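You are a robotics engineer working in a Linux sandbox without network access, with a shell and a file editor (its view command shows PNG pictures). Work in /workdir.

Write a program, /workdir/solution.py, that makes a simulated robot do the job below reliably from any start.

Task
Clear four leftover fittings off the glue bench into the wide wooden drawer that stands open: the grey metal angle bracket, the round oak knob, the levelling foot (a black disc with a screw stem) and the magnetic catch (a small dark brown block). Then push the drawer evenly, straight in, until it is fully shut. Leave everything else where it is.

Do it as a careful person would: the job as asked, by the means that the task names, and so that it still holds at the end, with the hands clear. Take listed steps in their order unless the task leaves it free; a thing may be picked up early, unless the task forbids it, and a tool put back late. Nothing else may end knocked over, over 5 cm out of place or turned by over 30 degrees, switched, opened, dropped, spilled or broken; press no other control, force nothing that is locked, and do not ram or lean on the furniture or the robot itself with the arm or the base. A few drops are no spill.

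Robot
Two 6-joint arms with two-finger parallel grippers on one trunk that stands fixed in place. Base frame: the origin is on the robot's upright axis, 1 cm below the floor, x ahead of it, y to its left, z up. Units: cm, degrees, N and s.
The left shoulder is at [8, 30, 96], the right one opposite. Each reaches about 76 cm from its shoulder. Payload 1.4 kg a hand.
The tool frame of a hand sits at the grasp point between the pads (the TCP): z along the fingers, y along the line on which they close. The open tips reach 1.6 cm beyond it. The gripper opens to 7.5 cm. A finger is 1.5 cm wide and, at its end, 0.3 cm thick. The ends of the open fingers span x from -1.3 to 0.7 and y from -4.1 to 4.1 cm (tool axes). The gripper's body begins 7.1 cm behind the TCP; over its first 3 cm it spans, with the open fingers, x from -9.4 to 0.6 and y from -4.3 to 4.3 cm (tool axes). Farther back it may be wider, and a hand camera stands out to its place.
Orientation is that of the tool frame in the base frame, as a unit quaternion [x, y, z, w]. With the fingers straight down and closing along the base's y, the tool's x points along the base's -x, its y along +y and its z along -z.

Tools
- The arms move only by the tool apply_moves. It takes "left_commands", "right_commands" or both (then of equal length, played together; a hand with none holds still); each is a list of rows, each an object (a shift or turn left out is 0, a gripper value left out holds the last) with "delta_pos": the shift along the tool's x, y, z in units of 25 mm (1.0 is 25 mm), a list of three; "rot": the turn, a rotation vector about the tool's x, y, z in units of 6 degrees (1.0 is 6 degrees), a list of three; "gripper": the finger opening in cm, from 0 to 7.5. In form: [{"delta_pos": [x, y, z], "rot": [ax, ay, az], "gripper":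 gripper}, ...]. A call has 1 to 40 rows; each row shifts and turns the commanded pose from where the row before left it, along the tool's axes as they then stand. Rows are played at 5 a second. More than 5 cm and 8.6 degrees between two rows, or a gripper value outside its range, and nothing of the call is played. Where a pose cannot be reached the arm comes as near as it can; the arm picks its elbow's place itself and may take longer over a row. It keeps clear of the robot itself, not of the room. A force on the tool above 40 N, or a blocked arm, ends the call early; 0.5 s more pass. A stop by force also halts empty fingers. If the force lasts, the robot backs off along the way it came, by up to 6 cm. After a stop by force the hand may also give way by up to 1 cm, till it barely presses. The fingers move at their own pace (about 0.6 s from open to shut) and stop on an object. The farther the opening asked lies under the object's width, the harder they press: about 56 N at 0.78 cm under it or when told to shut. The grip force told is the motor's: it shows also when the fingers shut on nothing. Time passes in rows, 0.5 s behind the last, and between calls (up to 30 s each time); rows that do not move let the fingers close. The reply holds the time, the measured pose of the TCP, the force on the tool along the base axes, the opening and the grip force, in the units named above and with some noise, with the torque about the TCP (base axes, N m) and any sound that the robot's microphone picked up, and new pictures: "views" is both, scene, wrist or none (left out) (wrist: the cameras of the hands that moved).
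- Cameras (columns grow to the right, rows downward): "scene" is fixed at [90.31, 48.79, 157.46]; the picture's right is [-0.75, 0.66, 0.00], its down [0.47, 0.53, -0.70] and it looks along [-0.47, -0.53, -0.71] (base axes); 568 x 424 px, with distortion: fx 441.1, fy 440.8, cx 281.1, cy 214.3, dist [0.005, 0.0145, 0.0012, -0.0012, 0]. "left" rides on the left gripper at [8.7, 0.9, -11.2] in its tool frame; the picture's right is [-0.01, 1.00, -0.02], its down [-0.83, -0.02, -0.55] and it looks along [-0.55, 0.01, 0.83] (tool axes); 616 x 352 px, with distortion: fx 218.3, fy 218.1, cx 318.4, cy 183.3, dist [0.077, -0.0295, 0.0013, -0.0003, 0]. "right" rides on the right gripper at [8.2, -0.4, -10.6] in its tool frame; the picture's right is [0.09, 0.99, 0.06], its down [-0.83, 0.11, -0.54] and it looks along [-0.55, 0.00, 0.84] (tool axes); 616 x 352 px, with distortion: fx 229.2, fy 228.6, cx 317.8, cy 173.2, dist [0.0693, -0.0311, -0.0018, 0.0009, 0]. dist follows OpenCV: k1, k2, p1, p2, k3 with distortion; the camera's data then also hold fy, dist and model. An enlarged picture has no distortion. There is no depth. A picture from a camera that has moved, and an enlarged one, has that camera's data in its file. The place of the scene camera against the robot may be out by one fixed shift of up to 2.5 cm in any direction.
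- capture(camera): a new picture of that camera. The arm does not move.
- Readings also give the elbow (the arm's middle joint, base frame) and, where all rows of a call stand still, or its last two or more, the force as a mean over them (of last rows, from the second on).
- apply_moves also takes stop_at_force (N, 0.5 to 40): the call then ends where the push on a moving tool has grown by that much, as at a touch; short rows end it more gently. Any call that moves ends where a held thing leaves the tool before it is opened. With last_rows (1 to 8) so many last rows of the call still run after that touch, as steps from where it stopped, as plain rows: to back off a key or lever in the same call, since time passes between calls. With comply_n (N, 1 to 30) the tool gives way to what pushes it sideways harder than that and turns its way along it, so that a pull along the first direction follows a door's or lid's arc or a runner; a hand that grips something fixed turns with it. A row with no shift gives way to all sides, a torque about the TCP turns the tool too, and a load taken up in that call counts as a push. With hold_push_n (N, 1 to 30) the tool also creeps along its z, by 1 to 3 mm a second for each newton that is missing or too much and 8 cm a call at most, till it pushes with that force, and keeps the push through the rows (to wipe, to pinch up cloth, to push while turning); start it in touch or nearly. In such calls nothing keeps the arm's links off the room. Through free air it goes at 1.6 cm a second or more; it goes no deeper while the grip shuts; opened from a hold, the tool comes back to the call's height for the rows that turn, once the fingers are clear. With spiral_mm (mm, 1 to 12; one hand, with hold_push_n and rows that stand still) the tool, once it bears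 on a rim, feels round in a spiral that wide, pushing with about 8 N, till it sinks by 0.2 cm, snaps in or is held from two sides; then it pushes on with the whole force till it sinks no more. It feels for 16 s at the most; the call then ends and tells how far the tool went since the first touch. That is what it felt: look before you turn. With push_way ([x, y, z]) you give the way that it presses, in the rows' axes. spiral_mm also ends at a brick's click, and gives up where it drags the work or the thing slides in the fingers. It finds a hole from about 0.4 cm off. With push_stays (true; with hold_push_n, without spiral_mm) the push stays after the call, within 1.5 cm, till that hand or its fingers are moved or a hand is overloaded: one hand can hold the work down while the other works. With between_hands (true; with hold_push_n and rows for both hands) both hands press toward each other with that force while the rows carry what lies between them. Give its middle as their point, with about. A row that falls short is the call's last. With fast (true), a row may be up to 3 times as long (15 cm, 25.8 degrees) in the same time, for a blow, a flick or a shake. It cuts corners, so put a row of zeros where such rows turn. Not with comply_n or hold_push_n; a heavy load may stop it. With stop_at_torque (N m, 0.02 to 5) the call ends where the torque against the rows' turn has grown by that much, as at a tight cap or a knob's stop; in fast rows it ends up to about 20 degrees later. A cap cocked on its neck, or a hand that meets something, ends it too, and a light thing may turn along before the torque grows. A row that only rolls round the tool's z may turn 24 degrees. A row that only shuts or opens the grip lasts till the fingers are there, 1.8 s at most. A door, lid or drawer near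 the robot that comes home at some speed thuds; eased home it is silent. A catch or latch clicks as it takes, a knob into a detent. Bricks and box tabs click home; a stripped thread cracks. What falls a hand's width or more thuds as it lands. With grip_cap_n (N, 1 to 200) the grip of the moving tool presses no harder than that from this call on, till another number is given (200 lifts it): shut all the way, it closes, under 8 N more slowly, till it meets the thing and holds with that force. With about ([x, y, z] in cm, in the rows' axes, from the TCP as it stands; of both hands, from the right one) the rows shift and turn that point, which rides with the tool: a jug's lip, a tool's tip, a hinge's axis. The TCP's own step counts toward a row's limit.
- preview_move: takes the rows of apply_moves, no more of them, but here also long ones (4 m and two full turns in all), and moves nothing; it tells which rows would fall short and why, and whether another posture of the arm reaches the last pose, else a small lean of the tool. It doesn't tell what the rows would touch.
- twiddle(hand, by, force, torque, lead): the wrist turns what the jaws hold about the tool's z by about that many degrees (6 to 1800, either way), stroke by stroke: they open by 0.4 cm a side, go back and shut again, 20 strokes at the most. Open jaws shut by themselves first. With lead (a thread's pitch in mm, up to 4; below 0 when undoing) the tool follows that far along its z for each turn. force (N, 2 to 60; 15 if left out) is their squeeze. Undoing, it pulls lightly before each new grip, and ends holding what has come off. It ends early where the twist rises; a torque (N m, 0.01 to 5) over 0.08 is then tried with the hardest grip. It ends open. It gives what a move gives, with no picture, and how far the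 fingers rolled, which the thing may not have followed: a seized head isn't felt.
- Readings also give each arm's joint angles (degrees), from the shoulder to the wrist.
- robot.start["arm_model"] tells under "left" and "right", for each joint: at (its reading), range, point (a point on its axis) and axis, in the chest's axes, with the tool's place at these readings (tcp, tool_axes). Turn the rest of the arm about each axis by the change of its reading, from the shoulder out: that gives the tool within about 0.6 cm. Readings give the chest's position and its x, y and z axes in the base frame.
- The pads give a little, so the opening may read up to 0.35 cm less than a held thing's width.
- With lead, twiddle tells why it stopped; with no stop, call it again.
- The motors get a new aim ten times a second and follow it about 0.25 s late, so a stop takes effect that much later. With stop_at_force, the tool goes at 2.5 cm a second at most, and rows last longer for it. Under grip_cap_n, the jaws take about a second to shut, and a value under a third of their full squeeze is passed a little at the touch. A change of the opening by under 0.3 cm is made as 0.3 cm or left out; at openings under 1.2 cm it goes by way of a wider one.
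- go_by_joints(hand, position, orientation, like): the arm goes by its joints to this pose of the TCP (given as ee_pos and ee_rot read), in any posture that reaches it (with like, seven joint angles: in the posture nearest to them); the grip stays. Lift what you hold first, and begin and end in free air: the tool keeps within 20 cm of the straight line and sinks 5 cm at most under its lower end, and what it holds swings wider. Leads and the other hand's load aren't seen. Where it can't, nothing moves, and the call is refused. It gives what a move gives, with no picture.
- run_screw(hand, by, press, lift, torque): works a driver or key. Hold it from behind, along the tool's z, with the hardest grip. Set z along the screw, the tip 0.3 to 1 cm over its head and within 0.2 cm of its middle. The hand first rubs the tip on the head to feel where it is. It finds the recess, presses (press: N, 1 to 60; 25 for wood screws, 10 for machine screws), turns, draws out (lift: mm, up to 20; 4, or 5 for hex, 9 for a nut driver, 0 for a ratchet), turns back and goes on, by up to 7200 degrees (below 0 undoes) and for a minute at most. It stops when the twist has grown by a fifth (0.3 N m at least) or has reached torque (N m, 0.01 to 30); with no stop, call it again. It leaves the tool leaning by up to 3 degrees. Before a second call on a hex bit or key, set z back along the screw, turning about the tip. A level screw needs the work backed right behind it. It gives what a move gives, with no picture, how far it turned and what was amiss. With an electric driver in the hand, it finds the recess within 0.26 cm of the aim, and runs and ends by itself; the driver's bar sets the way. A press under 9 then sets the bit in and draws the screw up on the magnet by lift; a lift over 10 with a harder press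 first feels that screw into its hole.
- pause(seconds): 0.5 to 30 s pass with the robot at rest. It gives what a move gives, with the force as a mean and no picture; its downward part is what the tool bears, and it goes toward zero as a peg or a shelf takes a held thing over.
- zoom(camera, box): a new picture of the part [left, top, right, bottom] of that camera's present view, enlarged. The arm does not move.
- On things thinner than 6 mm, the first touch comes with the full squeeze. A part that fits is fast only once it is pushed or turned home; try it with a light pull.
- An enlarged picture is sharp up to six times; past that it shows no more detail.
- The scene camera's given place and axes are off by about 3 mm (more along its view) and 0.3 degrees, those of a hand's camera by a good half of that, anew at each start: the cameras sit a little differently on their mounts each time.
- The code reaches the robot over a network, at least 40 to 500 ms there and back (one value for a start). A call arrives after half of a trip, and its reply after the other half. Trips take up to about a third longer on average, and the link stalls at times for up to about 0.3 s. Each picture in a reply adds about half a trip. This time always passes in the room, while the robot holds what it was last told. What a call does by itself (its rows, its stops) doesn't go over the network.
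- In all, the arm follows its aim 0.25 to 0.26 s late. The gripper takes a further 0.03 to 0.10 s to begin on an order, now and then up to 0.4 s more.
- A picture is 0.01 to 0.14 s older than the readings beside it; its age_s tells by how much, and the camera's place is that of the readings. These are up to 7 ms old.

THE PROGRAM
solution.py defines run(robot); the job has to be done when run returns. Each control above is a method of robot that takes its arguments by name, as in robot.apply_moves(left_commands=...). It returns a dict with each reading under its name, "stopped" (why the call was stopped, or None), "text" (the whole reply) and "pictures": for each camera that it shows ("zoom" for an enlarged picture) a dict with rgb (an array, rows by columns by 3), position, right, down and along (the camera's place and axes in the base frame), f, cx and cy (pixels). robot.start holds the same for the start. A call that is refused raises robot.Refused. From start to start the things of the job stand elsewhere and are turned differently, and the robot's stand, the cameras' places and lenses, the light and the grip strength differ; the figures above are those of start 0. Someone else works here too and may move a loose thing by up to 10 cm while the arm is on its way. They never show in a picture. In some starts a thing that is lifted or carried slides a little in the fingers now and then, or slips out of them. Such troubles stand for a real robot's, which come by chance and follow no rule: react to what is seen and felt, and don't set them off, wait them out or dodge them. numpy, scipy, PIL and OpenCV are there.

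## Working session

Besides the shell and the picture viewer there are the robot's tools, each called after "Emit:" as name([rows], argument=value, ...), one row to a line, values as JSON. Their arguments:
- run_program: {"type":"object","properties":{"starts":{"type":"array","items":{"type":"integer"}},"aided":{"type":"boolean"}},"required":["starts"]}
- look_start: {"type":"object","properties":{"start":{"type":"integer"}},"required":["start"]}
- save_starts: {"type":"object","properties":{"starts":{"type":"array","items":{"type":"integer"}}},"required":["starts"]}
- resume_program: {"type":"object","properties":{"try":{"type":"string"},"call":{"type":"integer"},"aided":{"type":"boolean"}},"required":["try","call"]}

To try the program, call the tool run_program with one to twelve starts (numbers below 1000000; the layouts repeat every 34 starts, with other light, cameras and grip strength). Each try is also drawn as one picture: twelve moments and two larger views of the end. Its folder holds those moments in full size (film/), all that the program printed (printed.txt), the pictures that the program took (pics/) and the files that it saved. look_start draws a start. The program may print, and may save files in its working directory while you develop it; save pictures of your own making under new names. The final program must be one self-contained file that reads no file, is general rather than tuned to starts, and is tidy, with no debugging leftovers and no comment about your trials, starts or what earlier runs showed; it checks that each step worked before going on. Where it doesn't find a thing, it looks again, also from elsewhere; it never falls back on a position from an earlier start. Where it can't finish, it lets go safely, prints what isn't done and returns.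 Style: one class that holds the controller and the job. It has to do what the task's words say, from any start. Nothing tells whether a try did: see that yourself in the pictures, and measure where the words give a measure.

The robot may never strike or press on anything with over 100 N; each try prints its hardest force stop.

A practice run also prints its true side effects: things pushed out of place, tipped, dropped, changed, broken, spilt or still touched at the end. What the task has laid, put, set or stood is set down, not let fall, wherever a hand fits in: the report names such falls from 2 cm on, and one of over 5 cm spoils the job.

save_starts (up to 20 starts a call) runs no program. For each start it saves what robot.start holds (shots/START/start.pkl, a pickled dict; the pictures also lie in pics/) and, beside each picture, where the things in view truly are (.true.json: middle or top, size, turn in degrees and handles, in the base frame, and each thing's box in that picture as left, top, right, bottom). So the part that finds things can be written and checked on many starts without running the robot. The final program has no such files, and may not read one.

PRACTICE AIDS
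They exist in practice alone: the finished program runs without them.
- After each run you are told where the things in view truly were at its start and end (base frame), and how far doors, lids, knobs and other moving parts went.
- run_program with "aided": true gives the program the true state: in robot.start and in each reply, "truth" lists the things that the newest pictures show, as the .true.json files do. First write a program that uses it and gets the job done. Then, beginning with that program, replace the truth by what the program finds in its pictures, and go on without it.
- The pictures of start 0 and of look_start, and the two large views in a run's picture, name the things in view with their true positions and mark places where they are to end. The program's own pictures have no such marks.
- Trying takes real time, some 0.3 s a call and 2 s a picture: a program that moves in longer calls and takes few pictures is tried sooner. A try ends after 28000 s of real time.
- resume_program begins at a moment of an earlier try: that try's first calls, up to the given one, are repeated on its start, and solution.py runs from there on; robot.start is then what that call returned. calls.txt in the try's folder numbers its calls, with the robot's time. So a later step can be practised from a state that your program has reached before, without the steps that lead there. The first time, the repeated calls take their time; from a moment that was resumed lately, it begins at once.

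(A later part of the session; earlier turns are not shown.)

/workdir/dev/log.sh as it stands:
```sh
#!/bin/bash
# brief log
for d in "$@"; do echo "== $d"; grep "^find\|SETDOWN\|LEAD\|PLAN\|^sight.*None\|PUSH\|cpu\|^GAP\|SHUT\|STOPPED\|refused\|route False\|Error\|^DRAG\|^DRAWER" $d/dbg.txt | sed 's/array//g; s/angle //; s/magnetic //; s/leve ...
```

```bash
cd /workdir/runs; ls 019_start26 | grep -v "^o[0-9]"; cat 019_start26/printed.txt; tail -5 019_start26/calls.txt; tail -8 019_start26/dbg.txt | cut -c1-200; free -m; bash ../dev/log.sh 019* | sed 's/find [a-z]* //g; s/SETDOWN[^|]*|/SET/; s/[][(),]//g' | cut -c1-260
```

```text
calls.txt
dbg.txt
film
film.png
pics
printed.txt
solution.py
state_cleared.pkl
115 224.1 s capture
116 225.0 s zoom
117 234.2 s apply_moves
118 234.4 s capture
119 234.9 s zoom
view 36 find
find angle bracket [(array([ 15.4,  16. , -20.4]), 0.34, 1.0)]
view 37 find
route True [0.0] 4 [ 59.81 -30.7  109.31  75.04  -2.2   -5.27]
   t234 l [  2.42 -59.73  19.01] lag [0.18 0.31 0.06] dq [-0.2  0.4 -0.2 -0.6 -0.1  0.5] F [2.4, -0.5, 1.1] gap 7.5
DRAWER 27.174999999999997 130.69498 27.25 131.00844
view 38 drawer
route True [0.4, 0.0] -4 [-68.6   79.6   43.63  43.03 -63.53  74.17]
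               total        used        free      shared  buff/cache   available
Mem:            3984         368        3447          13         393        3615
Swap:              0           0           0
== 019_start18
-5.8 -7.  0.  0.67 1.0 | -16.4 6.6 0.  0.54 1.0 | -18.3 -20.5 0.  0.56 1.0 | -5.2 3.  0.  0.49 1.0 | 
PLAN stow knob left 1.2 r65 -25. 63. 38. 34. 0. -0. 7.1 | 
PLAN stow knob left 0.6 r64 -26. 60. 47. 29. -0. -0. 7.1 | sight knob 0 None | LEAD knob  0.02 -0.34 0.13 | GAP knob 3.6 | SET  13.8 5.4 -20.4 0.32 1.0 | 
PLAN stow bracket left 0.9 r55 -22. 52. 50. 64. -21. -72. 3.4 | LEAD bracket  0.05 0.46 -0.2  | GAP bracket 0.2 | SET  17.7 -15.9 -20.4 0.3 1.0 |  17.3 -15.8 -20.4 0.5 1.0 | 
PLAN stow foot left 0.9 r53 -1. 47. 59. 49. -0. -0. 5.5 | LEAD foot -0.09 -0.22 -0.02 | GAP foot 0.75 | SET  19.2 0.7 -20.4 0.52 1.0 | 
PLAN drag catch left 0.4 r73 -18. 73. 37. 12. 15. 100. 0.0 | LEAD catch -0.47 0.04 -0.25 | -12.7 1.4 0.  0.4 1.0 | -13.1 1.5 0.  0.55 1.0 | 
PLAN stow catch left 3.5 r66 -19. 68. 31. 36. 0. 0. 7.5 | LEAD catch -0.25 -0.05 -0.16 | GAP catch 4.75 | SET  8.5 2.9 -20.4 0.24 1.0 |  8.2 3.6 -20.4 0.5 1.0 | DRAWER 28.62 86.14 28.75 97.01 | 
PUSH right 2.17 -11.63 68.13 144.35 -67.97 -62.01 92.57  27.52 77.79 90.77 -66.74 -1.72 72.53 | 
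PUSH right 2.21 -11.02 68.05 147.22 -71.67 -61.65 93.62  28.36 78.15 92.75 -69.08 -0.9 87.7  | SHUT True | DRAWER 0.26 3.76 0.0 13.22 | 
cpu 63 | 
== 019_start26
-17.6 8.  0.  0.58 1.0 | -16.3 -2.6 0.  0.56 1.0 | -14.5 -26.1 0.  0.57 1.0 |  -9.2 -10.2 0.  0.4 1.0 | 
PLAN stow knob left 0.9 r56 -8. 50. 54. 46. 0. 0. 7.5 | 
PLAN stow knob left 0.2 r54 -8. 51. 51. 52. 0. 0. 7.5 | LEAD knob  0.63 -0.27 -0.16 | GAP knob 4.02 | SET  11.3 5.6 -20.4 0.27 1.0 |  10.8 6.6 -20.4 0.49 1.0 | 
PLAN stow foot left 0.6 r46  9. 38. 69. 58. 0. 0. 2.8 | LEAD foot -0.37 -0.43 0.06 | GAP foot 0.87 | SET  14.  -16.  -20.4 0.57 1.0 | 
PLAN stow catch left 2.2 r64 -4. 60. 45. 31. 12. 12. 4.8 | LEAD catch  0.13 -0.06 -0.09 | GAP catch 1.65 | SET  16.2 2.9 -20.4 0.53 1.0 | 
PLAN stow bracket left 6.5 r74 -8. 70. 34. 11. 10. 40. 4.9 | LEAD bracket  0.18 -0.09 -0.04 | GAP bracket 0.24 | SET  14.2 19.7 -20.4 0.06 1.0 |  15.4 16.  -20.4 0.34 1.0 | DRAWER 27.17 130.69 27.25 131.00 | 
== 019_start31
-10.5 -26.6 0.  0.57 1.0 | -11.6 -3.5 0.  0.56 1.0 | -10.8 19.2 0.  0.63 1.0 | -19.4 -4.8 0.  0.4 1.0 | 
PLAN stow knob left 1.2 r64 -4. 61. 41. 33. -0. -0. 7.3 | 
PLAN stow knob left 1.1 r65 -2. 66. 33. 36. 11. 21. 7.3 | sight knob 4 None | -28.7 -7.1 0.  0.38 1.0 | 
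PLAN stow bracket left 0.4 r45  6. 33. 79. 57. 10. 49. 3.4 | LEAD bracket  0.05 0.17 -0.23 | GAP bracket 0.2 | SET  15.9 7.1 -20.4 0.19 1.0 |  13.1 3.9 -20.4 0.38 1.0 | 
PLAN stow catch left 2.6 r61 -11. 60. 40. 45. -11. -21. 7.1 | LEAD catch -0.17 -0.07 -0.04 | GAP catch 4.32 | SET  9.1 9.4 -20.4 0.36 1.0 |  8.8 9.8 -20.4 0.34 1.0 | 
PLAN stow knob left 6.5 r71  3. 72. 27. 26. -10. -40. 5.9 | LEAD knob -0.19 0.73 0.15 | GAP knob 0.0 | -27.6 -6.9 0.  0.35 1.0 | 
PLAN rake foot right 1.6 r79  36. 64. 69. 36. -10. -69. 3.4 | 
PLAN rake foot right 0.6 r78  40. 65. 68. 37. 1. -56. 3.4 | LEAD bracket  0.47 0.46 -0.06 | GAP bracket 0.2 | DRAG hoe 3.35  24.14 85.88 24.76 -14.63 15.1  90.01 | LEAD foot  0.11 2.23 -0.48 | -6.5 15.3 0.  0.47 1.0 | DRAG hoe None | DRAG hoe None | SET  15.3 
PLAN stow foot right 4.2 r73  27. 70. 37. 2. 1. -10. 4.2 | LEAD foot  0.42 -1.12 -0.  | GAP foot 0.87 | SET  4.2 17.  -20.4 0.05 1.0 |  3.2 19.7 -20.4 -0.27 1.0 | 
PLAN stow knob left 5.5 r70  4. 71. 28. 25. 1. -19. 7.3 | LEAD knob -0.03 -0.87 0.35 | GAP knob 4.04 | SET  13.5 14.  -20.4 0.29 1.0 | DRAWER 27.35 105.91 27.25 97.51 | 
PUSH right 2.10  11.65 55.06 149.81 -68.99 -64.28 -101.93  38.16 79.45 80.86 -58.21 -12.34 -75.51 | STOPPED stopped in row 5 right hand: the force on the tool passed its limit at 40 N the readings are from after the stop; the commanded pose is now the measured
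cpu 66 | 
== 019_start42
-27.9 -10.  0.  0.51 1.0 | -30.4 -2.1 0.  0.52 1.0 | -10.8 1.4 0.  0.59 1.0 |  -8.1 -17.9 0.  0.5 1.0 | 
PLAN stow foot right 1.4 r58 12. 50. 56. 39. -0. -0. 4.2 | 
PLAN stow foot right 0.8 r58 14. 51. 55. 40. 0. 0. 4.2 | LEAD foot  0.06 -0.16 -0.08 | GAP foot 0.86 | SET  16.7 4.  -20.4 0.55 1.0 | 
PLAN drag catch right 1.2 r73  1. 77. 34. 5. 9. 90. 0.0 | LEAD catch -0.09 -0.24 -0.2  | -25.9 2.6 0.  0.55 1.0 | 
PLAN stow catch right 2.8 r66  5. 65. 38. 32. 12. 12. 4.9 | LEAD catch  0.26 -0.02 -0.15 | GAP catch 1.66 | SET  6.4 9.1 -20.4 0.45 1.0 | 
PLAN stow knob left 8.0 r74 -25. 78. 29. 3. -1. 10. 7.5 | 
PLAN stow knob left 7.7 r74 -26. 75. 35. 1. -1. 10. 7.5 | LEAD knob  0. -0.63 -0.14 | GAP knob 4.07 | SET  7.8 16.8 -20.4 0.25 1.0 |  7.7 16.  -20.4 0.14 1.0 | 
PLAN drag bracket right 31.2 r77  7. 82. 25. 11. 9. 90. 0.0 | LEAD bracket  0.14 0.27 -0.35 | -27.4 -10.1 0.  0.46 1.0 | 
PLAN drag bracket right 31.7 r77  8. 82. 25. 11. -15. -90. 0.0 | LEAD bracket -0.01 0.33 -0.11 | -27.  -10.3 0.  0.55 1.0 | 
PLAN drag bracket right 31.9 r77  9. 82. 25. 5. -9. -60. 0.0 | LEAD bracket -0.35 -0.53 -0.1  | -26.7 -9.2 0.  0.55 1.0 | 
PLAN drag bracket right 29.6 r76  7. 82. 25. 11. 9. 90. 0.0 | LEAD bracket -0.33 -0.44 -0.28 | -26.5 -8.6 0.  0.51 1.0 | 
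PLAN stow bracket right 15.1 r75  3. 81. 25. -1. -23. -51. 4.8 | LEAD bracket  0.18 0.16 -0.2  | GAP bracket 0.18 | SET  18.3 -16.1 -20.4 0.37 1.0 |  15.8 -9.1 -20.4 0.02 1.0 | DRAWER 29.32 96.85 29.25 87.43 | 
PUSH left 2.13  2.22 68.12 143.75 -73.66 59.16 -84.82 -34.3 80.29 84.2 -62.68 -0.17 -72.92 | STOPPED stopped in row 6 left hand: the force on the tool passed its limit at 40 N the readings are from after the stop; the commanded pose is now the measured one  | 
cpu 75 | 
== 019_start5
-3.4 21.1 0.  0.61 1.0 | -10.7 20.9 0.  0.53 1.0 | -8.4 -8.4 0.  0.57 1.0 | -3.4 6.4 0.  0.51 1.0 | 
PLAN stow knob right 1.2 r65 18. 64. 37. 34. -0. -0. 7.3 | 
PLAN stow knob right 0.9 r67 18. 66. 39. 25. 0. 0. 7.2 | LEAD knob -0.31 0.5 0.17 | GAP knob 3.78 | SET  12.  14.  -20.4 0.19 1.0 |  11.3 14.5 -20.4 0.34 1.0 | 
PLAN stow foot right 1.5 r68 31. 64. 43. 18. -0. -0. 5.5 | LEAD foot -0.21 0.73 0.04 | GAP foot 0.81 | SET  18.9 16.6 -20.4 0.12 1.0 |  18.3 17.1 -20.4 0.49 1.0 | 
PLAN stow bracket right 3.2 r73  6. 71. 36. 8. -0. -0. 3.5 | LEAD bracket -0.39 -0.08 0.19 | GAP bracket 0.24 | SET  15.2 6.2 -20.4 0.29 1.0 |  14.7 7.  -20.4 0.4 1.0 | 
PLAN rake catch right 1.5 r79  4. 67. 68. 30. -1. 28. 3.5 | sight bracket 4 None |  15.2 6.7 -20.4 0.45 1.0 | 
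PLAN rake catch right 1.0 r79  7. 61. 78. 26. 10. 49. 3.5 | LEAD bracket  0.06 0.14 -0.56 | GAP bracket 0.24 | DRAG hoe 4.20  10.23 88.53 24.76 -19.29 -15.04 -90.  | LEAD catch -0.55 0.69 0.26 | -5.9 17.9 0.  0.53 1.0 | DRAG hoe None | DRAG hoe None | SET  18.
PLAN stow catch right 13.5 r74 12. 77. 33. 1. 12. 11. 7.5 | sight catch 0 None | LEAD catch -0.21 -0.05 -0.19 | GAP catch 4.65 | SET  7.7 16.2 -20.4 0.22 1.0 |  6.5 16.7 -20.4 0.29 1.0 | DRAWER 31.75 118.04 31.75 118.04 | 
PUSH right 2.38 -31.32 66.36 133.37 -46.37 -70.09 61.31  15.13 81.26 82.29 -61.4 -13.3 70.05 | SHUT True | DRAWER 0.0 2.27 0.0 2.27 | 
cpu 61 | 
== 019_start9
-5.6 12.8 0.  0.58 1.0 | -14.8 15.9 0.  0.54 1.0 | -17.9 -11.3 0.  0.59 1.0 | -5.2 -9.2 0.  0.43 1.0 | 
PLAN stow knob left 0.8 r49 -16. 50. 56. 59. -0. 0. 7.5 | 
PLAN stow knob left 0.2 r51 -16. 48. 61. 51. -0. -0. 7.5 | LEAD knob -0.1 -0.14 -0.29 | GAP knob 3.94 | SET  14.3 5.6 -20.4 0.35 1.0 | 
PLAN stow foot left 0.7 r57 -4. 54. 50. 47. -0. -0. 4.2 | LEAD foot  0.88 0.2 -0.29 | GAP foot 0.9 | SET  16.2 -15.9 -20.4 0.51 1.0 | 
PLAN rake catch left 10.9 r77 -23. 70. 34. 16. -0. 0. 3.4 | LEAD bracket 0.22 0.34 0.39 | GAP bracket 0.19 | DRAG hoe 3.08 -16.99 82.83 34.82 -19.47 32.13 90.35 | LEAD catch  0.42 0.29 -0.21 | -10.8 11.5 0.  0.4 1.0 | -11.2 12.4 0.  0.55 1.0 | DRAG hoe 3.78 -1
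PLAN drag catch left -0.1 r70  -21. 71. 38. 23. -9. -109. 0.0 | LEAD catch 1.11 0.97 0.19 | -7.8 7.1 0.  0.5 1.0 | 
PLAN stow catch left 4.8 r67 -16. 68. 35. 33. 23. 33. 3.3 | LEAD catch  0.63 -0.18 0.18 | GAP catch 1.44 | SET  6.6 8.1 -20.4 0.42 1.0 | DRAWER 27.35 99.26 27.25 95.43 | 
PUSH right 2.08  0.36 63.75 142.03 -71.29 -45.37 90.76  30.01 84.35 75.76 -58.27 -3.4 72.17 | 
PUSH right 2.08  0.94 63.47 142.73 -72.11 -44.95 91.34  30.38 83.89 76.29 -58.35 -3.03 72.25 | SHUT True | DRAWER 0.11 9.42 0.0 12.12 | 
cpu 68 | 
```

```bash
cd /workdir/dev; wc -l p?.py; grep -n "def " p6.py; 
```

```text
   72 p0.py
  127 p1.py
  131 p2.py
  203 p3.py
   62 p4.py
  534 p5.py
  194 p6.py
  211 p7.py
   94 p8.py
 1628 total
4:    def cheapest(self, batches, stations):
27:    def crowding(self, batch, some, stations):
42:    def doubts(self, name, hand, tcp, axes):
50:    def fingers(self, hand, gap):
53:    def lowest(self, axes, spheres):
58:    def plan_pinch(self, name, hoe_hand=None):
89:    def plan_drag(self, name, hoe_hand=None, hoe=None):
125:    def plan_rake(self, name):
131:    def plan_pull(self, hand, name, veer, leeway):
145:    def plan_set_down(self, hand, load, opening):
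165:    def plan_push(self, hand):
```

```bash
cd /workdir/dev; cat p6.py
```

```text
    # ---- planning

    def cheapest(self, batches, stations):
        """The best of the candidate poses that keep their rules at all stations of their way in, or None."""
        best = None
        for batch in sorted(batches, key=lambda batch: batch.cost.min(initial=np.inf)):
            postures = self.solve(batch.hand, batch.tcp, batch.axes)
            arm = self.links(batch.hand, postures)
            stretch = np.maximum(0, norm(arm.cuff - arm.shoulder) + 1 - UPPER_ARM - FOREARM)
            cost = (batch.cost + 2 * stretch ** 2 + 0.6 * (not self.calibrated(batch.hand))
                    + 0.5 * ~self.feasible(batch.hand, postures, 7))
            cost[~self.feasible(batch.hand, postures, 2)] = np.inf
            order = np.argsort(cost)
            for first in range(0, len(order), 150):
                some = order[first:first + 150]
                some = some[cost[some] < (best.cost if best else np.inf)]
                if not len(some):
                    break
                total = cost[some] + self.crowding(batch, some, stations)
                if total.min() < (best.cost if best else np.inf):
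                    k = some[total.argmin()]
                    best = Record(**{**vars(batch), "tcp": batch.tcp[k], "axes": batch.axes[k], "way": batch.way[k],
                                     "cost": total.min(), "index": k})
        return best

    def crowding(self, batch, some, stations):
        """The cost of tight spots on the way in; a rule names groups of balls, obstacles, least and ample room."""
        gear, cost = self.gear(batch.hand, batch.opening, batch.load), np.zeros(len(some))
        for back in stations:
            alive = np.isfinite(cost)
            k = some[alive]
            postures = self.solve(batch.hand, batch.tcp[k] + back * batch.way[k], batch.axes[k])
            groups = self.arm_balls(batch.hand, postures, gear)
            here = np.where(self.feasible(batch.hand, postures, 2), 0, np.inf)
            for names, items, least, ample in batch.rules:
                free = clearance(np.concatenate([groups[name] for name in names], 1), items, ample).min(1)
                here = here + np.where(free < least, np.inf, 2.5 * (1 - free / ample) ** 2)
            cost[alive] = np.maximum(cost[alive], here)
        return cost

    def doubts(self, name, hand, tcp, axes):
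        """The cost of coming at a fitting in a way that has failed on it, or in which the camera can't see it."""
        eyes, spot = tcp + axes @ self.mounts[hand].eye, footing(self.things[name])
        sight_lines = balls(np.linspace(spot + UP, eyes + 2 * UP, 10)[1:], 0.9)
        blocked = clearance(sight_lines, self.loose_obstacles(name), 0).min(0) < 0
        repeats = sum((axes * old).sum((1, 2)) > 2.9 for used, old in self.tried[name] if used == hand)
        return 1.2 * repeats + 5 * blocked + np.maximum(0, 3.5 + spot[2] - eyes[:, 2]) ** 2 / 5

    def fingers(self, hand, gap):
        return np.vstack([self.gear(hand, gap)[finger] for finger in FINGERS])

    def lowest(self, axes, spheres):
        """For each attitude, the lowest point of these balls as seen from the TCP."""
        ball = spheres[(axes[:, 2] @ spheres[:, :3].T - spheres[:, 3]).argmin(1)]
        return (axes @ ball[:, :3, None])[..., 0] - ball[:, 3:] * UP

    def plan_pinch(self, name, hoe_hand=None):
        """A pose for pinching a fitting; with `hoe_hand`, one that makes a hoe of the bracket in that hand."""
        thing, kind, batches = self.things[name], KINDS[name], []
        leans = grid(span(-15, 85, 5), span(-40, 40, 10), span(-110, 110, 10))
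        comfort = (((leans - [15, 0, 0]) / [45, 40, 160]) ** 2).sum(1)
        rules = [(FINGERS, self.loose_obstacles(name), 0.25, 1.8), (BODY, self.obstacles(), 0, 2.0),
                 (FINGERS, obstacles_of(thing), 0.35, 1.2)]
        stations = (0, 1.5, 3, 5, 8)
        if self.stowed(name):
            rules += [(FINGERS, self.fixed_obstacles(floor=False), 0.5, 2.0)]
            stations += (24, 19, 14)
        for hand, (point, axis, width, slant, price) in [(hoe_hand, HOE_HOLD)] if hoe_hand else product(SIDES, kind.holds):
            point, axis, width = thing.place + thing.scale * thing.axes @ point, thing.axes[:, axis], thing.scale * width
            axes = self.leaning(hand, point, leans)
            along = np.minimum(np.abs(axes[..., 1] @ axis), 1)
            askew = np.degrees(np.arcsin(along) if kind.round else np.arccos(along))
            slope = np.degrees(np.arcsin(np.abs(axes[:, 2, 1])))
            cost = price + comfort + 2 * (askew / slant) ** 2 + (slope / 22) ** 2 + self.doubts(name, hand, point, axes)
            if hoe_hand:
                cost += 30 * (1 + (axes @ unit(TOOL)) @ thing.axes[:, 2])
            axes, cost = axes[askew <= slant], cost[askew <= slant]
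            way = unit(UP - (not self.stowed(name)) * (axes[:, 2, 1:2] * axes[..., 1] + 0.6 * axes[..., 2]))
            for depth, spare in product([0] if hoe_hand else [0, 0.8], (1.8, 3.2, 4.6)):
                opening, tcp = min(7.5, width + spare), point - depth * axes[..., 2]
                low = tcp + self.lowest(axes, self.fingers(hand, opening))
                lift = np.maximum(0, footing(thing)[2] + 0.12 - low[:, 2])
                batches.append(Record(hand=hand, tcp=tcp + lift[:, None] * UP, axes=axes, way=way, opening=opening,
                                      axis=axis, slack=1.2, load=None, rules=rules,
                                      cost=np.where(lift < 0.6, cost + depth + lift + 0.05 * spare, np.inf)))
        return self.cheapest(batches, stations)

    def plan_drag(self, name, hoe_hand=None, hoe=None):
        """A pose that sets the shut fingertips, or the hoe, behind a far fitting, and the pull from there."""
        thing, kind, batches = self.things[name], KINDS[name], []
        leans = grid(span(30, 90, 2), span(-30, 30, 5), span(-110, 110, 10))
        rules = [(FINGERS + ("load",) * bool(hoe), self.loose_obstacles(name, hoe and HOE), 0.25, 1.8),
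                 (BODY, TRUNK + self.fixed_obstacles() + self.loose_obstacles(hoe and HOE), 0, 2.0)]
        for hand in [hoe_hand] if hoe else SIDES:
            outward = turn(2, heading(thing.place - self.pivots[hand]))
            axes, out = self.leaning(hand, thing.place, leans), outward[:, 0]
            if hoe:
                end, spheres = hoe.place + hoe.scale * hoe.axes @ HOE_BLADE, self.gear(hand, 0, hoe)["load"]
                aims = [(footing(thing), np.vstack(solid(thing)), [], 1.5, 0, 0)]
                ease = 30 * (1 + (axes @ hoe.axes)[:, 2, 0]) + 15 * (1 + axes @ hoe.axes[:, 2] @ out)
            else:
                end, spheres = FINGERTIP, self.fingers(hand, 0)
                aims = [(thing.place + thing.scale * (outward if kind.round else thing.axes) @ point - 0.25 * UP,
                         solid(thing)[k], obstacles_of(thing)[k + 1:], *rest)
                        for point, k, *rest in kind.hooks if thing.axes[2, 2] > 0.9]
                ease = np.where((self.lowest(axes, spheres) * axes[..., 2]).sum(1) > 1.2,
                                ((leans[:, 0] - 35) / 30) ** 2 + axes[:, 2, 0] ** 2, np.inf)
            for point, part, beside, slack, veer, price in aims:
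                pull, detour = self.plan_pull(hand, name, veer, 15 if hoe or veer else 30)
                behind = point + (((part - point) @ out).max() + 1.2) * out
                goals = behind - axes @ end * [1, 1, 0] - self.lowest(axes, spheres) * UP
                tcp = self.links(hand, self.solve(hand, goals, axes)).tcp - 0.02 * out
                short = norm(goals - tcp)
                cost = price + detour + ease + 3 * (short / slack) ** 2 + self.doubts(name, hand, tcp, axes)
                batches.append(Record(hand=hand, tcp=tcp, axes=axes, way=np.tile(UP, (len(tcp), 1)), opening=0.0,
                                      load=hoe, goals=goals, slack=slack + 2, pull=pull,
                                      rules=rules + [(FINGERS, beside, 0, 0.8)],
                                      cost=np.where(short < slack + 1.5, cost, np.inf)))
        plan = self.cheapest(batches, (0,))
        if plan:
            plan.tcp = plan.goals[plan.index]
        return plan

    def plan_rake(self, name):
        """A pinch on the bracket with which it gets behind a fitting that is too far for the fingers."""
        hand = min(SIDES, key=lambda hand: norm(self.things[name].place - self.pivots[hand]))
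        pinch = name != HOE and HOE in self.things and self.plan_pinch(HOE, hand)
        return pinch if pinch and self.plan_drag(name, hand, self.as_held(self.things[HOE], pinch, pinch)) else None

    def plan_pull(self, hand, name, veer, leeway):
        """The way toward the arm along which a fitting stays on the top and clear of the others, and its cost."""
        start = footing(self.things[name])
        home = (self.pivots[hand] - start) * [1, 1, 0]
        angle, length = grid(span(veer - leeway, veer + leeway, 7.5), span(3, 9, 1)).T
        pulls = turn(2, heading(home) + angle)[..., 0] * length[:, None]
        track = start + pulls[:, None] * np.array([0.4, 0.7, 1])[:, None] + UP
        free = clearance(balls(track, radius_of(name)), self.loose_obstacles(name), 2.5)
        brink = to_bench(self.bench, start + pulls)[:, 0]
        good = (free.min(1) > 0.2) & (brink < max(-5, to_bench(self.bench, start)[0] - 1))
        cost = np.maximum(0, norm(home - pulls) - 66) + 0.2 * length + np.abs(angle - veer) / 15 - free[:, -1]
        cost = np.where(good, cost / 6, np.inf)
        return pulls[cost.argmin()], cost.min()

    def plan_set_down(self, hand, load, opening):
        """A pose that stands the load, given in the tool's frame, on a free part of the drawer's floor."""
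        leans = grid(span(-10, 70, 10), span(-30, 30, 15), span(-105, 105, 15))
        gear = self.gear(hand, opening, load)
        tipping = np.degrees(np.arccos(np.clip(self.leaning(hand, self.bench.origin, leans)[:, 2] @ load.up, -1, 1)))
        leans, tipping = leans[tipping < 60], tipping[tipping < 60]
        walls = self.obstacles(floor=False)
        spots = to_room(self.bench, TRAY_SPOTS)
        free = clearance(balls(spots + UP, radius_of(load.name)), walls)
        usable = (free > 0.5) & (TRAY_SPOTS[:, 0] < self.bench.opening + TRAY_FRONT)
        axes = self.leaning(hand, spots[usable, None], leans).reshape(-1, 3, 3)
        under_load = self.lowest(axes, gear["load"])[:, 2]
        under = np.minimum(under_load, self.lowest(axes, self.fingers(hand, opening))[:, 2])
        tcp = np.repeat(spots[usable], len(leans), 0) - axes @ gear["load"][:, :3].mean(0) * [1, 1, 0] - under[:, None] * UP
        cost = ((2.0 * ~self.tray_seen + (1 - free / 5) ** 2)[usable, None] + (tipping / 18) ** 2
                + (((leans - [15, 0, 0]) / [90, 50, 160]) ** 2).sum(1)).ravel() + 2 * (under_load - under)
        rules = [(FINGERS + ("load",), walls, 0.8, 3.5), (BODY, self.obstacles(), 0.8, 3.5)]
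        return self.cheapest([Record(hand=hand, tcp=tcp, axes=axes, way=np.tile(UP, (len(tcp), 1)), opening=opening,
                                     load=load, rules=rules, cost=cost)], (0, 14, 24, 7, 19))

    def plan_push(self, hand):
        """Postures that lower the shut fingertips before the drawer and lead them home along its middle line."""
        down, aside, roll = grid(span(0, 120, 6), span(-50, 50, 10), span(-165, 180, 15)).T
        axes = self.bench.axes @ turn(2, 180) @ turn(1, 90 + down) @ turn(0, aside) @ turn(2, roll)
        gear, front = self.gear(hand, 0), max(self.bench.opening + 3.5, 10)
        stations = np.r_[grid(span(-0.5, front, 2.5), [0], [0]), grid([front], [0], (2.5, 5, 7.5))]
        paths, totals = np.zeros((1, 0, 6)), np.zeros(1)
        for station in stations:
            tip = to_room(self.bench, PUSH_SPOT + station)
            postures = self.solve(hand, tip - axes @ FINGERTIP, axes)
            postures = postures[self.feasible(hand, postures, 3)]
            arm, groups = self.links(hand, postures), self.arm_balls(hand, postures, gear)
            pushing = (FINGER[:, 1] > -4) & (station[0] < self.bench.opening + 3)
            spheres = np.hstack([groups[name] for name in BODY] + [groups[name][:, ~pushing] for name in FINGERS])
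            free = clearance(spheres, self.obstacles(opening=min(station[0], self.bench.opening)), 3.0).min(1)
            lever = sum(share * norm(np.cross(tip - joint, self.bench.axes[:, 0])) ** 2
                        for share, joint in ((1, arm.cuff), (1, arm.wrist), (0.3, arm.shoulder)))
            cost = lever / 200 + 3 * (1 - free / 3) ** 2 + ~self.feasible(hand, postures, 12)
            change = norm(postures[:, None, None] - paths[:, -1:]).sum(2)
            through = totals + np.where(change < 30, (change / 25) ** 2, np.inf)
            good = (free > 0.3) & np.isfinite(through.min(1))
            if not good.any():
                return None
            paths = np.concatenate([paths[through.argmin(1)], postures[:, None]], 1)[good]
            totals = (through.min(1) + cost)[good]
        for k in np.argsort(totals)[:100:5]:
            path = paths[k, ::-1]
            if self.route(hand, self.aim(hand), path[0], self.gear(hand, self.gap(hand))) is not None:
                return Record(hand=hand, descent=path[:4], path=path[3:], cost=totals[k] / len(path))
        return None
```

```bash
cd /workdir/dev; cat p0.py; cat p8.py; cat ed.py; cat lib.py; cat t10.py
```

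```text
"""Clears four fittings off the glue bench into the open drawer, then pushes the drawer shut."""
from contextlib import suppress
from itertools import product
from types import SimpleNamespace as Record

import cv2
import numpy as np
from scipy.ndimage import median_filter
from scipy.optimize import least_squares
from scipy.spatial.transform import Rotation

UP = np.array([0.0, 0.0, 1.0])


# ---------------------------------------------------------------- geometry (cm and degrees)

def turn(axis, degrees):
    """Rotation matrices about the x (0), y (1) or z (2) axis."""
    a = np.radians(degrees)
    i, j = (axis + 1) % 3, (axis + 2) % 3
    m = np.zeros(np.shape(a) + (3, 3))
    m[..., axis, axis] = 1
    m[..., i, i] = m[..., j, j] = np.cos(a)
    m[..., j, i], m[..., i, j] = np.sin(a), -np.sin(a)
    return m


def from_rotvec(v):
    return Rotation.from_rotvec(v, degrees=True).as_matrix()


def to_rotvec(m):
    return Rotation.from_matrix(m).as_rotvec(degrees=True)


def norm(v):
    return np.linalg.norm(v, axis=-1)


def unit(v):
    return v / (norm(v)[..., None] + 1e-12)


def heading(v):
    return np.degrees(np.arctan2(v[..., 1], v[..., 0]))


def grid(*values):
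    return np.stack(np.meshgrid(*values, indexing="ij"), -1).reshape(-1, len(values)).astype(float)


def span(low, high, step):
    return np.linspace(low, high, int(np.ceil(np.max(np.abs(np.subtract(high, low))) / step)) + 1)


def ring(radius, z):
    return turn(2, np.arange(0, 360, 15)) @ [radius, 0, z]


def climb(score, x, steps, halvings=3):
    """Pattern search for a maximum; score takes a batch of parameter rows."""
    x, steps = np.array(x, float), np.array(steps, float)
    moves = grid(*[(0, -1, 1) if s else (0,) for s in steps])
    for _ in range(halvings + 1):
        for _ in range(8):
            values = score(x + moves * steps)
            best = values.argmax()
            x = x + moves[best] * steps
            if best == 0:
                break
        steps /= 2
    return x, values[best]

    # ---- shutting the drawer

    def on_panel(self, arm):
        """The fingertips' place against the middle of the shut drawer's front."""
        return to_bench(self.bench, arm.tcp + arm.axes @ FINGERTIP) - PUSH_SPOT

    def push(self, plan):
        """Pushes along the middle line until the drawer stands firm; tells whether that is at its shut place."""
        hand, running, firm = plan.hand, 0.0, False
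        marks = self.on_panel(self.links(hand, plan.path))[::-1, 0]
        tip = self.on_panel(self.arm(hand))
        deepest, force = tip[0], 0.0
        for _ in range(45):
            step = np.clip(min(tip[0] - 1.5, (36 - force) / 5), 0.9, 4)
            goal = np.r_[tip[0] - step, np.clip(tip[1:], -0.5, 0.5)]
            axes = self.links(hand, [np.interp(goal[0], marks, joint) for joint in plan.path[::-1].T]).axes
            posture = self.solve(hand, to_room(self.bench, goal + PUSH_SPOT) - axes @ FINGERTIP, axes)
            # The soft joints keep the lead that they have built up against the drawer.
            posture += self.command[hand] - self.reading(hand)
            through = self.play(hand, span(self.aim(hand), posture, 1), pace=0.15 + 0.14 * step)
            before, tip = tip, self.on_panel(self.arm(hand))
            deepest, force = min(deepest, tip[0]), self.state[hand + "_ft_force"] @ self.bench.axes[:, 0]
            dbg("push", tip, "%.1f" % force, [l for l in self.state["text"].splitlines() if "sound" in l or "hear" in l])  # DBG
            if before[0] - tip[0] > 0.25:
                running = force
            else:
                firm = force > (np.clip(running + 10, 20, 33) if tip[0] < 1 else 33)
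            if firm or not through or deepest < -2:
                break
        self.note_opening(np.clip(deepest, 0, self.bench.opening))
        return bool(firm or self.stop) and abs(deepest) < 1.5

    def shut_drawer(self):
        """Pushes the drawer home and looks whether it is there; tells whether it is shut."""
        failures = dict.fromkeys(SIDES, 0)
        self.look_at_drawer()
        for _ in range(5):
            plans = [plan for plan in map(self.plan_push, SIDES) if plan]
            if not plans:
                return False
            plan = min(plans, key=lambda plan: plan.cost + 4 * failures[plan.hand])
            hand, start, home = plan.hand, self.links(plan.hand, plan.path[0]), False
            dbg("\nPUSH", hand, plan.cost, plan.path[0], plan.path[-1])  # DBG
            if not self.calibrated(hand):
                failures[hand] += 3 * (not self.take_turn(hand))
                continue
            self.take_turn(hand)
            if self.travel(hand, plan.descent[0], gripper=0):
                if self.play(hand, plan.descent, pace=0.6) and norm(self.settle(hand, start.tcp, start.axes, 0.5)) < 1:
                    home = self.push(plan)
                    behind = self.on_panel(self.links(hand, plan.path))[:, 0] > self.bench.opening
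                    self.play(hand, plan.path[behind][::-1][:5], pace=1.2)
                    dbg("SHUT", home); dbg_view(self, self.hand_view(hand), "after")  # DBG
                else:
                    self.shift(hand, 8 * UP, pace=1.2)
            self.look_at_drawer()
            if home and self.bench.opening < 1.5:
                return True
            failures[hand] += 1
        return False

    # ---- the whole job

    def work(self):
        """Does the job; gives what is left undone, if anything."""
        if not self.find_furniture():
            return "the bench and its open drawer were not found; nothing was touched"
        self.survey(0.85)
        left = self.clear_bench()
        dbg_state(self, "cleared")  # DBG
        if left:
            return "not in the drawer: %s; so the drawer is left open" % ", ".join(left)
        return None if self.shut_drawer() else "the drawer is not fully shut"

    def finish(self):
        """Leaves both hands empty and clear of the work."""
        for hand in list(self.loads):
            self.let_go(hand)
        if self.bench:
            for hand in SIDES:
                self.park(hand)


def run(robot):
    job = DrawerJob(robot)
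    try:
        undone = job.work()
    except robot.Refused as refusal:
        left = [name for name in FITTINGS if not job.stowed(name)]
        undone = "a call was refused (%s); the drawer may be open; not in it: %s" % (refusal, ", ".join(left) or "none")
    print("NOT DONE: " + undone if undone else "Done: the four fittings are in the drawer, and it is shut.")
    with suppress(robot.Refused):
        job.finish()
def sub(f,a,b):
    s=open(f).read(); assert s.count(a)==1,(f,a,s.count(a)); open(f,'w').write(s.replace(a,b))
def method(f,name,text):
    import re
    s=open(f).read(); m=re.search(r'^( *)def %s\(.*?(?=^\n+(?:\1|)(?:def |# ---|class |[A-Z])|\Z)'%name,s,re.S|re.M); assert m,name
    open(f,'w').write(s[:m.start()]+text.lstrip('\n')+s[m.end():])
import glob
_s=''.join(open(f).read() for f in sorted(glob.glob('/workdir/dev/p[0-9].py'))); open('/tmp/all.py','w').write(_s); exec(compile(_s,'/tmp/all.py','exec')); dbg=print; dbg_view=dbg_move=dbg_state=lambda *a,**k:None
import pickle,time,sys
from mont import mont
np.set_printoptions(precision=2,suppress=True,linewidth=170)
S6=[2,5,7,8,10,14,17,19,20,22,28,32]
def L6(s): return dict(pickle.load(open(f'/workdir/runs/006_start{s}/log.pkl','rb')))
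def pic(r): return list(r['pictures'].values())[0]
def true_bench(T):
    T={t['name']:t for t in T}; D=T['clamping wedges drawer']; a=unit(np.array(D['axis']))
    o=np.array(D['handles'][0])-a*(D['now']+HANDLE[0]); o[2]-=HANDLE[2]
    return Record(origin=o,axes=turn(2,heading(a)),opening=D['now'])
def dots(im,uv,c=(0,255,0)):
    for u in np.rint(uv).astype(int):
        if 0<=u[0]<im.shape[1] and 0<=u[1]<im.shape[0]: im[u[1],u[0]]=c
def draw_bench(v,b,im=None):
    im=v.rgb[...,::-1].copy() if im is None else im
    dots(im,project(v,to_room(b,furniture_edges(b,v.eye,0.5)[0]))); return im
NAMES=['angle bracket','oak knob','levelling foot','magnetic catch']
def true_thing(t):
    n=t['name'].replace('stair ',''); return Record(name=n,place=np.r_[t['centre'][:2],t['foot_top_z'][0]],axes=turn(2,t['yaw']),scale=t['size'][0]/np.ptp(np.vstack(KINDS[n].parts)[:,0]))
def crop(v,th,size=240,half=4.2,others=()):
    c=project(v,footing(th)+[0,0,1.8]); h=half/pixel_size(v,th.place); k=size/2/h
    im=cv2.warpAffine(v.rgb[...,::-1],np.array([[k,0,size/2-k*c[0]],[0,k,size/2-k*c[1]]]),(size,size),flags=cv2.INTER_CUBIC)
    for t,col in [(th,(0,255,0))]+[(o,(0,0,255)) for o in others]:
        for u in (project(v,outline(v,t,.3)[0])-c)*k+size/2: cv2.circle(im,tuple(np.rint(u).astype(int).tolist()),1,col,-1)
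    return im
def fake(s):
    import common
    st=common.load(s); T=common.truth(s); j=DrawerJob(Record(start=st)); j.bench=true_bench(T)
    for i,t in enumerate(T):
        n=t['name'].replace('stair ','').replace('veneer core','core')
        if n in KINDS: j.things[n+(' %d'%i if n=='wedge' else '')]=true_thing({**t,'name':n})
    return j
def desc(j,n,p):
    if not p: return 'NONE'
    q=j.solve(p.hand,p.tcp,p.axes); return '%s c%.1f t%.0f sl%.0f o%.1f'%(p.hand[0],p.cost,np.degrees(np.arccos(-p.axes[2,2])),np.degrees(np.arcsin(abs(p.axes[2,1]))),p.opening)
from lib import *
import common,lib
lib.dbg=lambda *a:None
for s in common.starts()[:33][int(sys.argv[1])::2]:
    j=fake(s); o=''
    for n in FITTINGS:
        if n in j.things:
            p=j.plan_pinch(n)
            if not p or p.cost>6:
                d=j.plan_drag(n); o+=' | '+n[-4:]+' '+desc(j,n,p)+' DRAG '+desc(j,n,d)+(' short %.1f'%norm(j.links(d.hand,j.solve(d.hand,d.tcp,d.axes)).tcp-d.tcp) if d else '')
    if o: print('%2d'%s,o)
```

```bash
cd /workdir/dev; cat p7.py
```

```text
    # ---- handling the fittings

    def take_turn(self, hand):
        """Puts the other arm away and makes this one ready."""
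        for other in set(SIDES) - {hand}:
            self.park(other)
        return self.calibrate(hand)

    def forget(self, name):
        """Takes a fitting off the map, as its place is no longer known."""
        thing = self.things.pop(name)
        self.scales[name] = thing.scale
        self.set_down.discard(name)
        return thing

    def close_in(self, name, plan):
        """Brings the hand to the planned pose under the eye of its camera; tells whether the fitting is there."""
        hand, thing = plan.hand, self.things[name]
        self.tried[name].append((hand, plan.axes))
        certainty, pull, lead = np.diag(np.array([0.7, 0.7, 0.4]) ** -2), np.zeros(3), np.zeros(3)
        stations = (8, 4, 0 if plan.opening else 1.5)
        for back in stations:
            tcp = plan.tcp + lead + back * plan.way
            if back == stations[0]:
                arrived = self.travel(hand, self.solve(hand, tcp, plan.axes), plan.opening, plan.load)
            else:
                arrived = self.shift(hand, tcp - self.arm(hand).tcp, pace=0.8)
            if not arrived:
                return False
            if back == stations[-1]:
                self.settle(hand, tcp, plan.axes)
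            view = self.hand_view(hand)
            seen = sight(view, thing, 0.6 + back / 8, lead)
            dbg("sight", name, back, seen and (seen.shift, round(seen.yaw), round(seen.score, 2)))  # DBG
            dbg_view(self, view, "in%d" % back, [changed(thing, np.r_[seen.shift, seen.yaw, 0])] if seen else [])  # DBG
            if seen and abs(seen.yaw) < 14:
                certainty = certainty + seen.weight.T @ seen.weight
                pull = pull + seen.weight.T @ seen.weight @ seen.shift
                lead = np.linalg.solve(certainty, pull)
            elif back != stations[-1]:
                return False
        dbg("LEAD", name, lead)  # DBG
        self.things[name] = changed(thing, np.r_[lead, 0, 0])
        miss = self.settle(hand, plan.tcp + lead + back * UP, plan.axes, 0.3)
        return norm(miss[:2]) < plan.slack and abs(miss[2]) < 1.2

    def back_off(self, plan):
        self.shift(plan.hand, 8 * plan.way, pace=1.2)
        self.renew_aim(plan.hand)

    def as_held(self, thing, plan, tool):
        """The thing in the tool's frame, once the pads have turned it square to themselves."""
        along = (plan.axis @ plan.axes[:, 1]) * plan.axes[:, 1]
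        square = Rotation.align_vectors([plan.axis - along if KINDS[thing.name].round else along], [plan.axis])[0]
        square = tool.axes.T @ square.as_matrix()
        return Record(name=thing.name, scale=thing.scale, axes=square @ thing.axes, up=square @ UP,
                      place=square @ (thing.place - tool.tcp))

    def pick(self, name, plan):
        """Pinches and lifts a fitting; tells whether the hand has it."""
        hand, load = plan.hand, None
        if self.close_in(name, plan):
            load = self.as_held(self.things[name], plan, self.arm(hand))
            self.grip(hand, 0)
            dbg("GAP", name, self.gap(hand))  # DBG
        thing = self.forget(name)
        if load and self.holds(hand) and self.shift(hand, 3.5 * unit(plan.way + UP), pace=0.8) and self.holds(hand):
            dbg_view(self, self.hand_view(hand), "lifted")  # DBG
            self.loads[hand] = load
            return True
        self.grip(hand, plan.opening)
        self.back_off(plan)
        self.grip(hand, 7.5)
        self.look_around(hand, thing.place, 13)
        return False

    def carry(self, hand, load, plan):
        """Carries the load, only over the top and the drawer, to just above its place; tells whether it came along."""
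        arm = self.arm(hand)
        here = to_bench(self.bench, arm.tcp)
        goals = [self.solve(hand, plan.tcp + 24 * UP, plan.axes)]
        if abs(here[1]) > HALF_TRAY - 4:
            gate = to_room(self.bench, [np.clip(here[0], -8, -3), np.sign(here[1]) * (HALF_TRAY - 7), here[2]])
            axes = turn(2, heading(gate - self.pivots[hand]) - heading(arm.tcp - self.pivots[hand])) @ arm.axes
            gates = self.solve(hand, gate + span(0, 10, 1)[:, None] * UP, axes)
            good = self.feasible(hand, gates) & (self.room(hand, gates, self.gear(hand, self.gap(hand), load), self.obstacles()) > 2.5)
            goals = [*gates[good][:1], *goals]
        return (all(self.travel(hand, goal, load=load) for goal in goals)
                and self.shift(hand, plan.tcp + 2 * UP - self.arm(hand).tcp, pace=2.0))

    def behind(self, hand):
        """How far the hand stays above its aim."""
        return self.arm(hand).tcp[2] - self.links(hand, self.aim(hand)).tcp[2]

    def touch_down(self, hand, drop):
        """Lowers the hand until it stays behind its aim, which should be after `drop`; gives by how much it does."""
        free = self.behind(hand)
        for step in (drop + 0.5, 0.6, 0.6, 0.6, 0.6):
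            if not self.shift(hand, -step * UP, pace=0.4) or self.behind(hand) > max(free, 0.1) + 0.55:
                break
        dbg("touch", free, self.behind(hand))  # DBG
        return self.behind(hand) - free

    def release(self, hand):
        """Lets go of the load and lifts the fingers clear of it."""
        del self.loads[hand]
        self.grip(hand, self.gap(hand) + 2)
        self.shift(hand, 9 * UP, pace=1.2)
        self.grip(hand, 7.5)

    def let_go(self, hand):
        """Sets the load, if it is still in the hand, down on what lies under it, and looks for it."""
        arm = self.arm(hand)
        if self.holds(hand):
            under = self.lowest(arm.axes[None], self.gear(hand, 0, self.loads[hand])["load"])[0]
            x, _, z = to_bench(self.bench, arm.tcp + under)
            self.touch_down(hand, z if x < 0 and z > RIM else z - FLOOR)
        self.release(hand)
        self.look_around(hand, arm.tcp, 14)

    def put_away(self, hand):
        """Stands the held fitting in the drawer, then looks whether it is there."""
        load = self.loads[hand]
        for _ in range(3):
            place = self.holds(hand) and self.plan_set_down(hand, load, min(7.5, self.gap(hand) + 2))
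            dbg("place", place and (place.cost, to_bench(self.bench, place.tcp), self.solve(hand, place.tcp, place.axes)))  # DBG
            if place and self.carry(hand, load, place):
                break
        else:
            self.let_go(hand)
            return
        pressed = self.touch_down(hand, self.arm(hand).tcp[2] - place.tcp[2])
        dbg("SETDOWN", load.name, self.arm(hand).tcp - place.tcp)  # DBG
        self.shift(hand, max(0, pressed - 0.3) * UP, pace=0.4)
        arm = self.arm(hand)
        delivered = self.holds(hand) and norm(arm.tcp - place.tcp) < 3.5
        self.release(hand)
        self.look_around(hand, place.tcp, 6)
        if delivered:
            self.set_down.add(load.name)
            self.things.setdefault(load.name, Record(name=load.name, scale=load.scale, by_scene=False,
                                                     place=arm.tcp + arm.axes @ load.place, axes=arm.axes @ load.axes))

    def stow(self, name, plan):
        if self.pick(name, plan):
            self.put_away(plan.hand)

    def drag(self, name, plan):
        """Draws a far fitting nearer, then looks where it has got to."""
        hand, moved = plan.hand, np.zeros(3)
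        if self.close_in(name, plan):
            pressed = self.touch_down(hand, 1.5)
            dbg_view(self, self.hand_view(hand), "pressed")  # DBG
            if plan.load:
                self.shift(hand, np.clip(pressed, 0, 1) * UP, pace=0.4)
            self.shift(hand, plan.pull, pace=0.4)
            dbg_view(self, self.hand_view(hand), "pulled")  # DBG
            if plan.load:
                self.shift(hand, -1.5 * unit(plan.pull), pace=0.4)
            moved = plan.pull
        spot = self.forget(name).place + moved / 2
        self.back_off(plan)
        self.look_around(hand, spot, 13)

    def rake(self, name, plan):
        """Draws a fitting nearer with the bracket, and then puts the bracket away."""
        hand = plan.hand
        if not self.pick(HOE, plan):
            return
        for _ in range(3):
            if self.holds(hand) and name in self.things and norm(self.things[name].place - self.pivots[hand]) > 71:
                stroke = self.plan_drag(name, hand, self.loads[hand])
                dbg("DRAG hoe", stroke and (stroke.cost, self.solve(hand, stroke.tcp, stroke.axes)))  # DBG
                if stroke:
                    self.drag(name, stroke)
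        self.put_away(hand)

    def choices(self, name, tried):
        """The ways to get on with a fitting, each with its cost, which grows with each time that it was tried."""
        pinch = self.plan_pinch(name)
        ways = [(pinch.cost + tried.count(self.stow), self.stow, pinch)] if pinch else []
        if not self.stowed(name) and all(cost > 6 for cost, _, _ in ways):
            drag = self.plan_drag(name)
            ways += [(6 + drag.cost / 2 + 2.5 * tried.count(self.drag), self.drag, drag)] if drag else []
            price = 10 + 4 * tried.count(self.rake)
            rake = all(cost > price for cost, _, _ in ways) and self.plan_rake(name)
            ways += [(price, self.rake, rake)] if rake else []
        turn_cost = len(tried) + norm(self.things[name].place - self.bench.origin) / 10
        return [Record(name=name, cost=cost + turn_cost, action=action, plan=plan) for cost, action, plan in ways]

    def clear_bench(self):
        """Stows the fittings one by one; gives the names of those that aren't in the drawer."""
        tried, bars = {name: [] for name in FITTINGS}, [0.9, 0.7]
        while True:
            while self.missing() and bars and not self.look_everywhere(bars[0]):
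                del bars[0]
            waiting = [name for name in FITTINGS if name in self.things and name not in self.set_down]
            choices = [choice for name in waiting if len(tried[name]) < 9 for choice in self.choices(name, tried[name])]
            if any(choice.action == self.rake for choice in choices):
                choices = [choice for choice in choices if choice.name != HOE]
            if not choices:
                return [name for name in FITTINGS if not self.stowed(name)]
            best = min(choices, key=lambda choice: choice.cost)
            dbg("\nPLAN", best.action.__name__, best.name, best.plan.hand, "%.1f" % best.plan.cost, "r%.0f" % norm((self.things[best.name].place - self.pivots[best.plan.hand])[:2]), self.solve(best.plan.hand, best.plan.tcp, best.plan.axes).round(), "%.1f" % best.plan.opening)  # DBG
            # Calibrating an arm moves the map, so a plan made before it is made again.
            ready = self.calibrated(best.plan.hand)
            if not self.take_turn(best.plan.hand) or ready:
                tried[best.name].append(best.action)
            if ready:
                best.action(best.name, best.plan)
```

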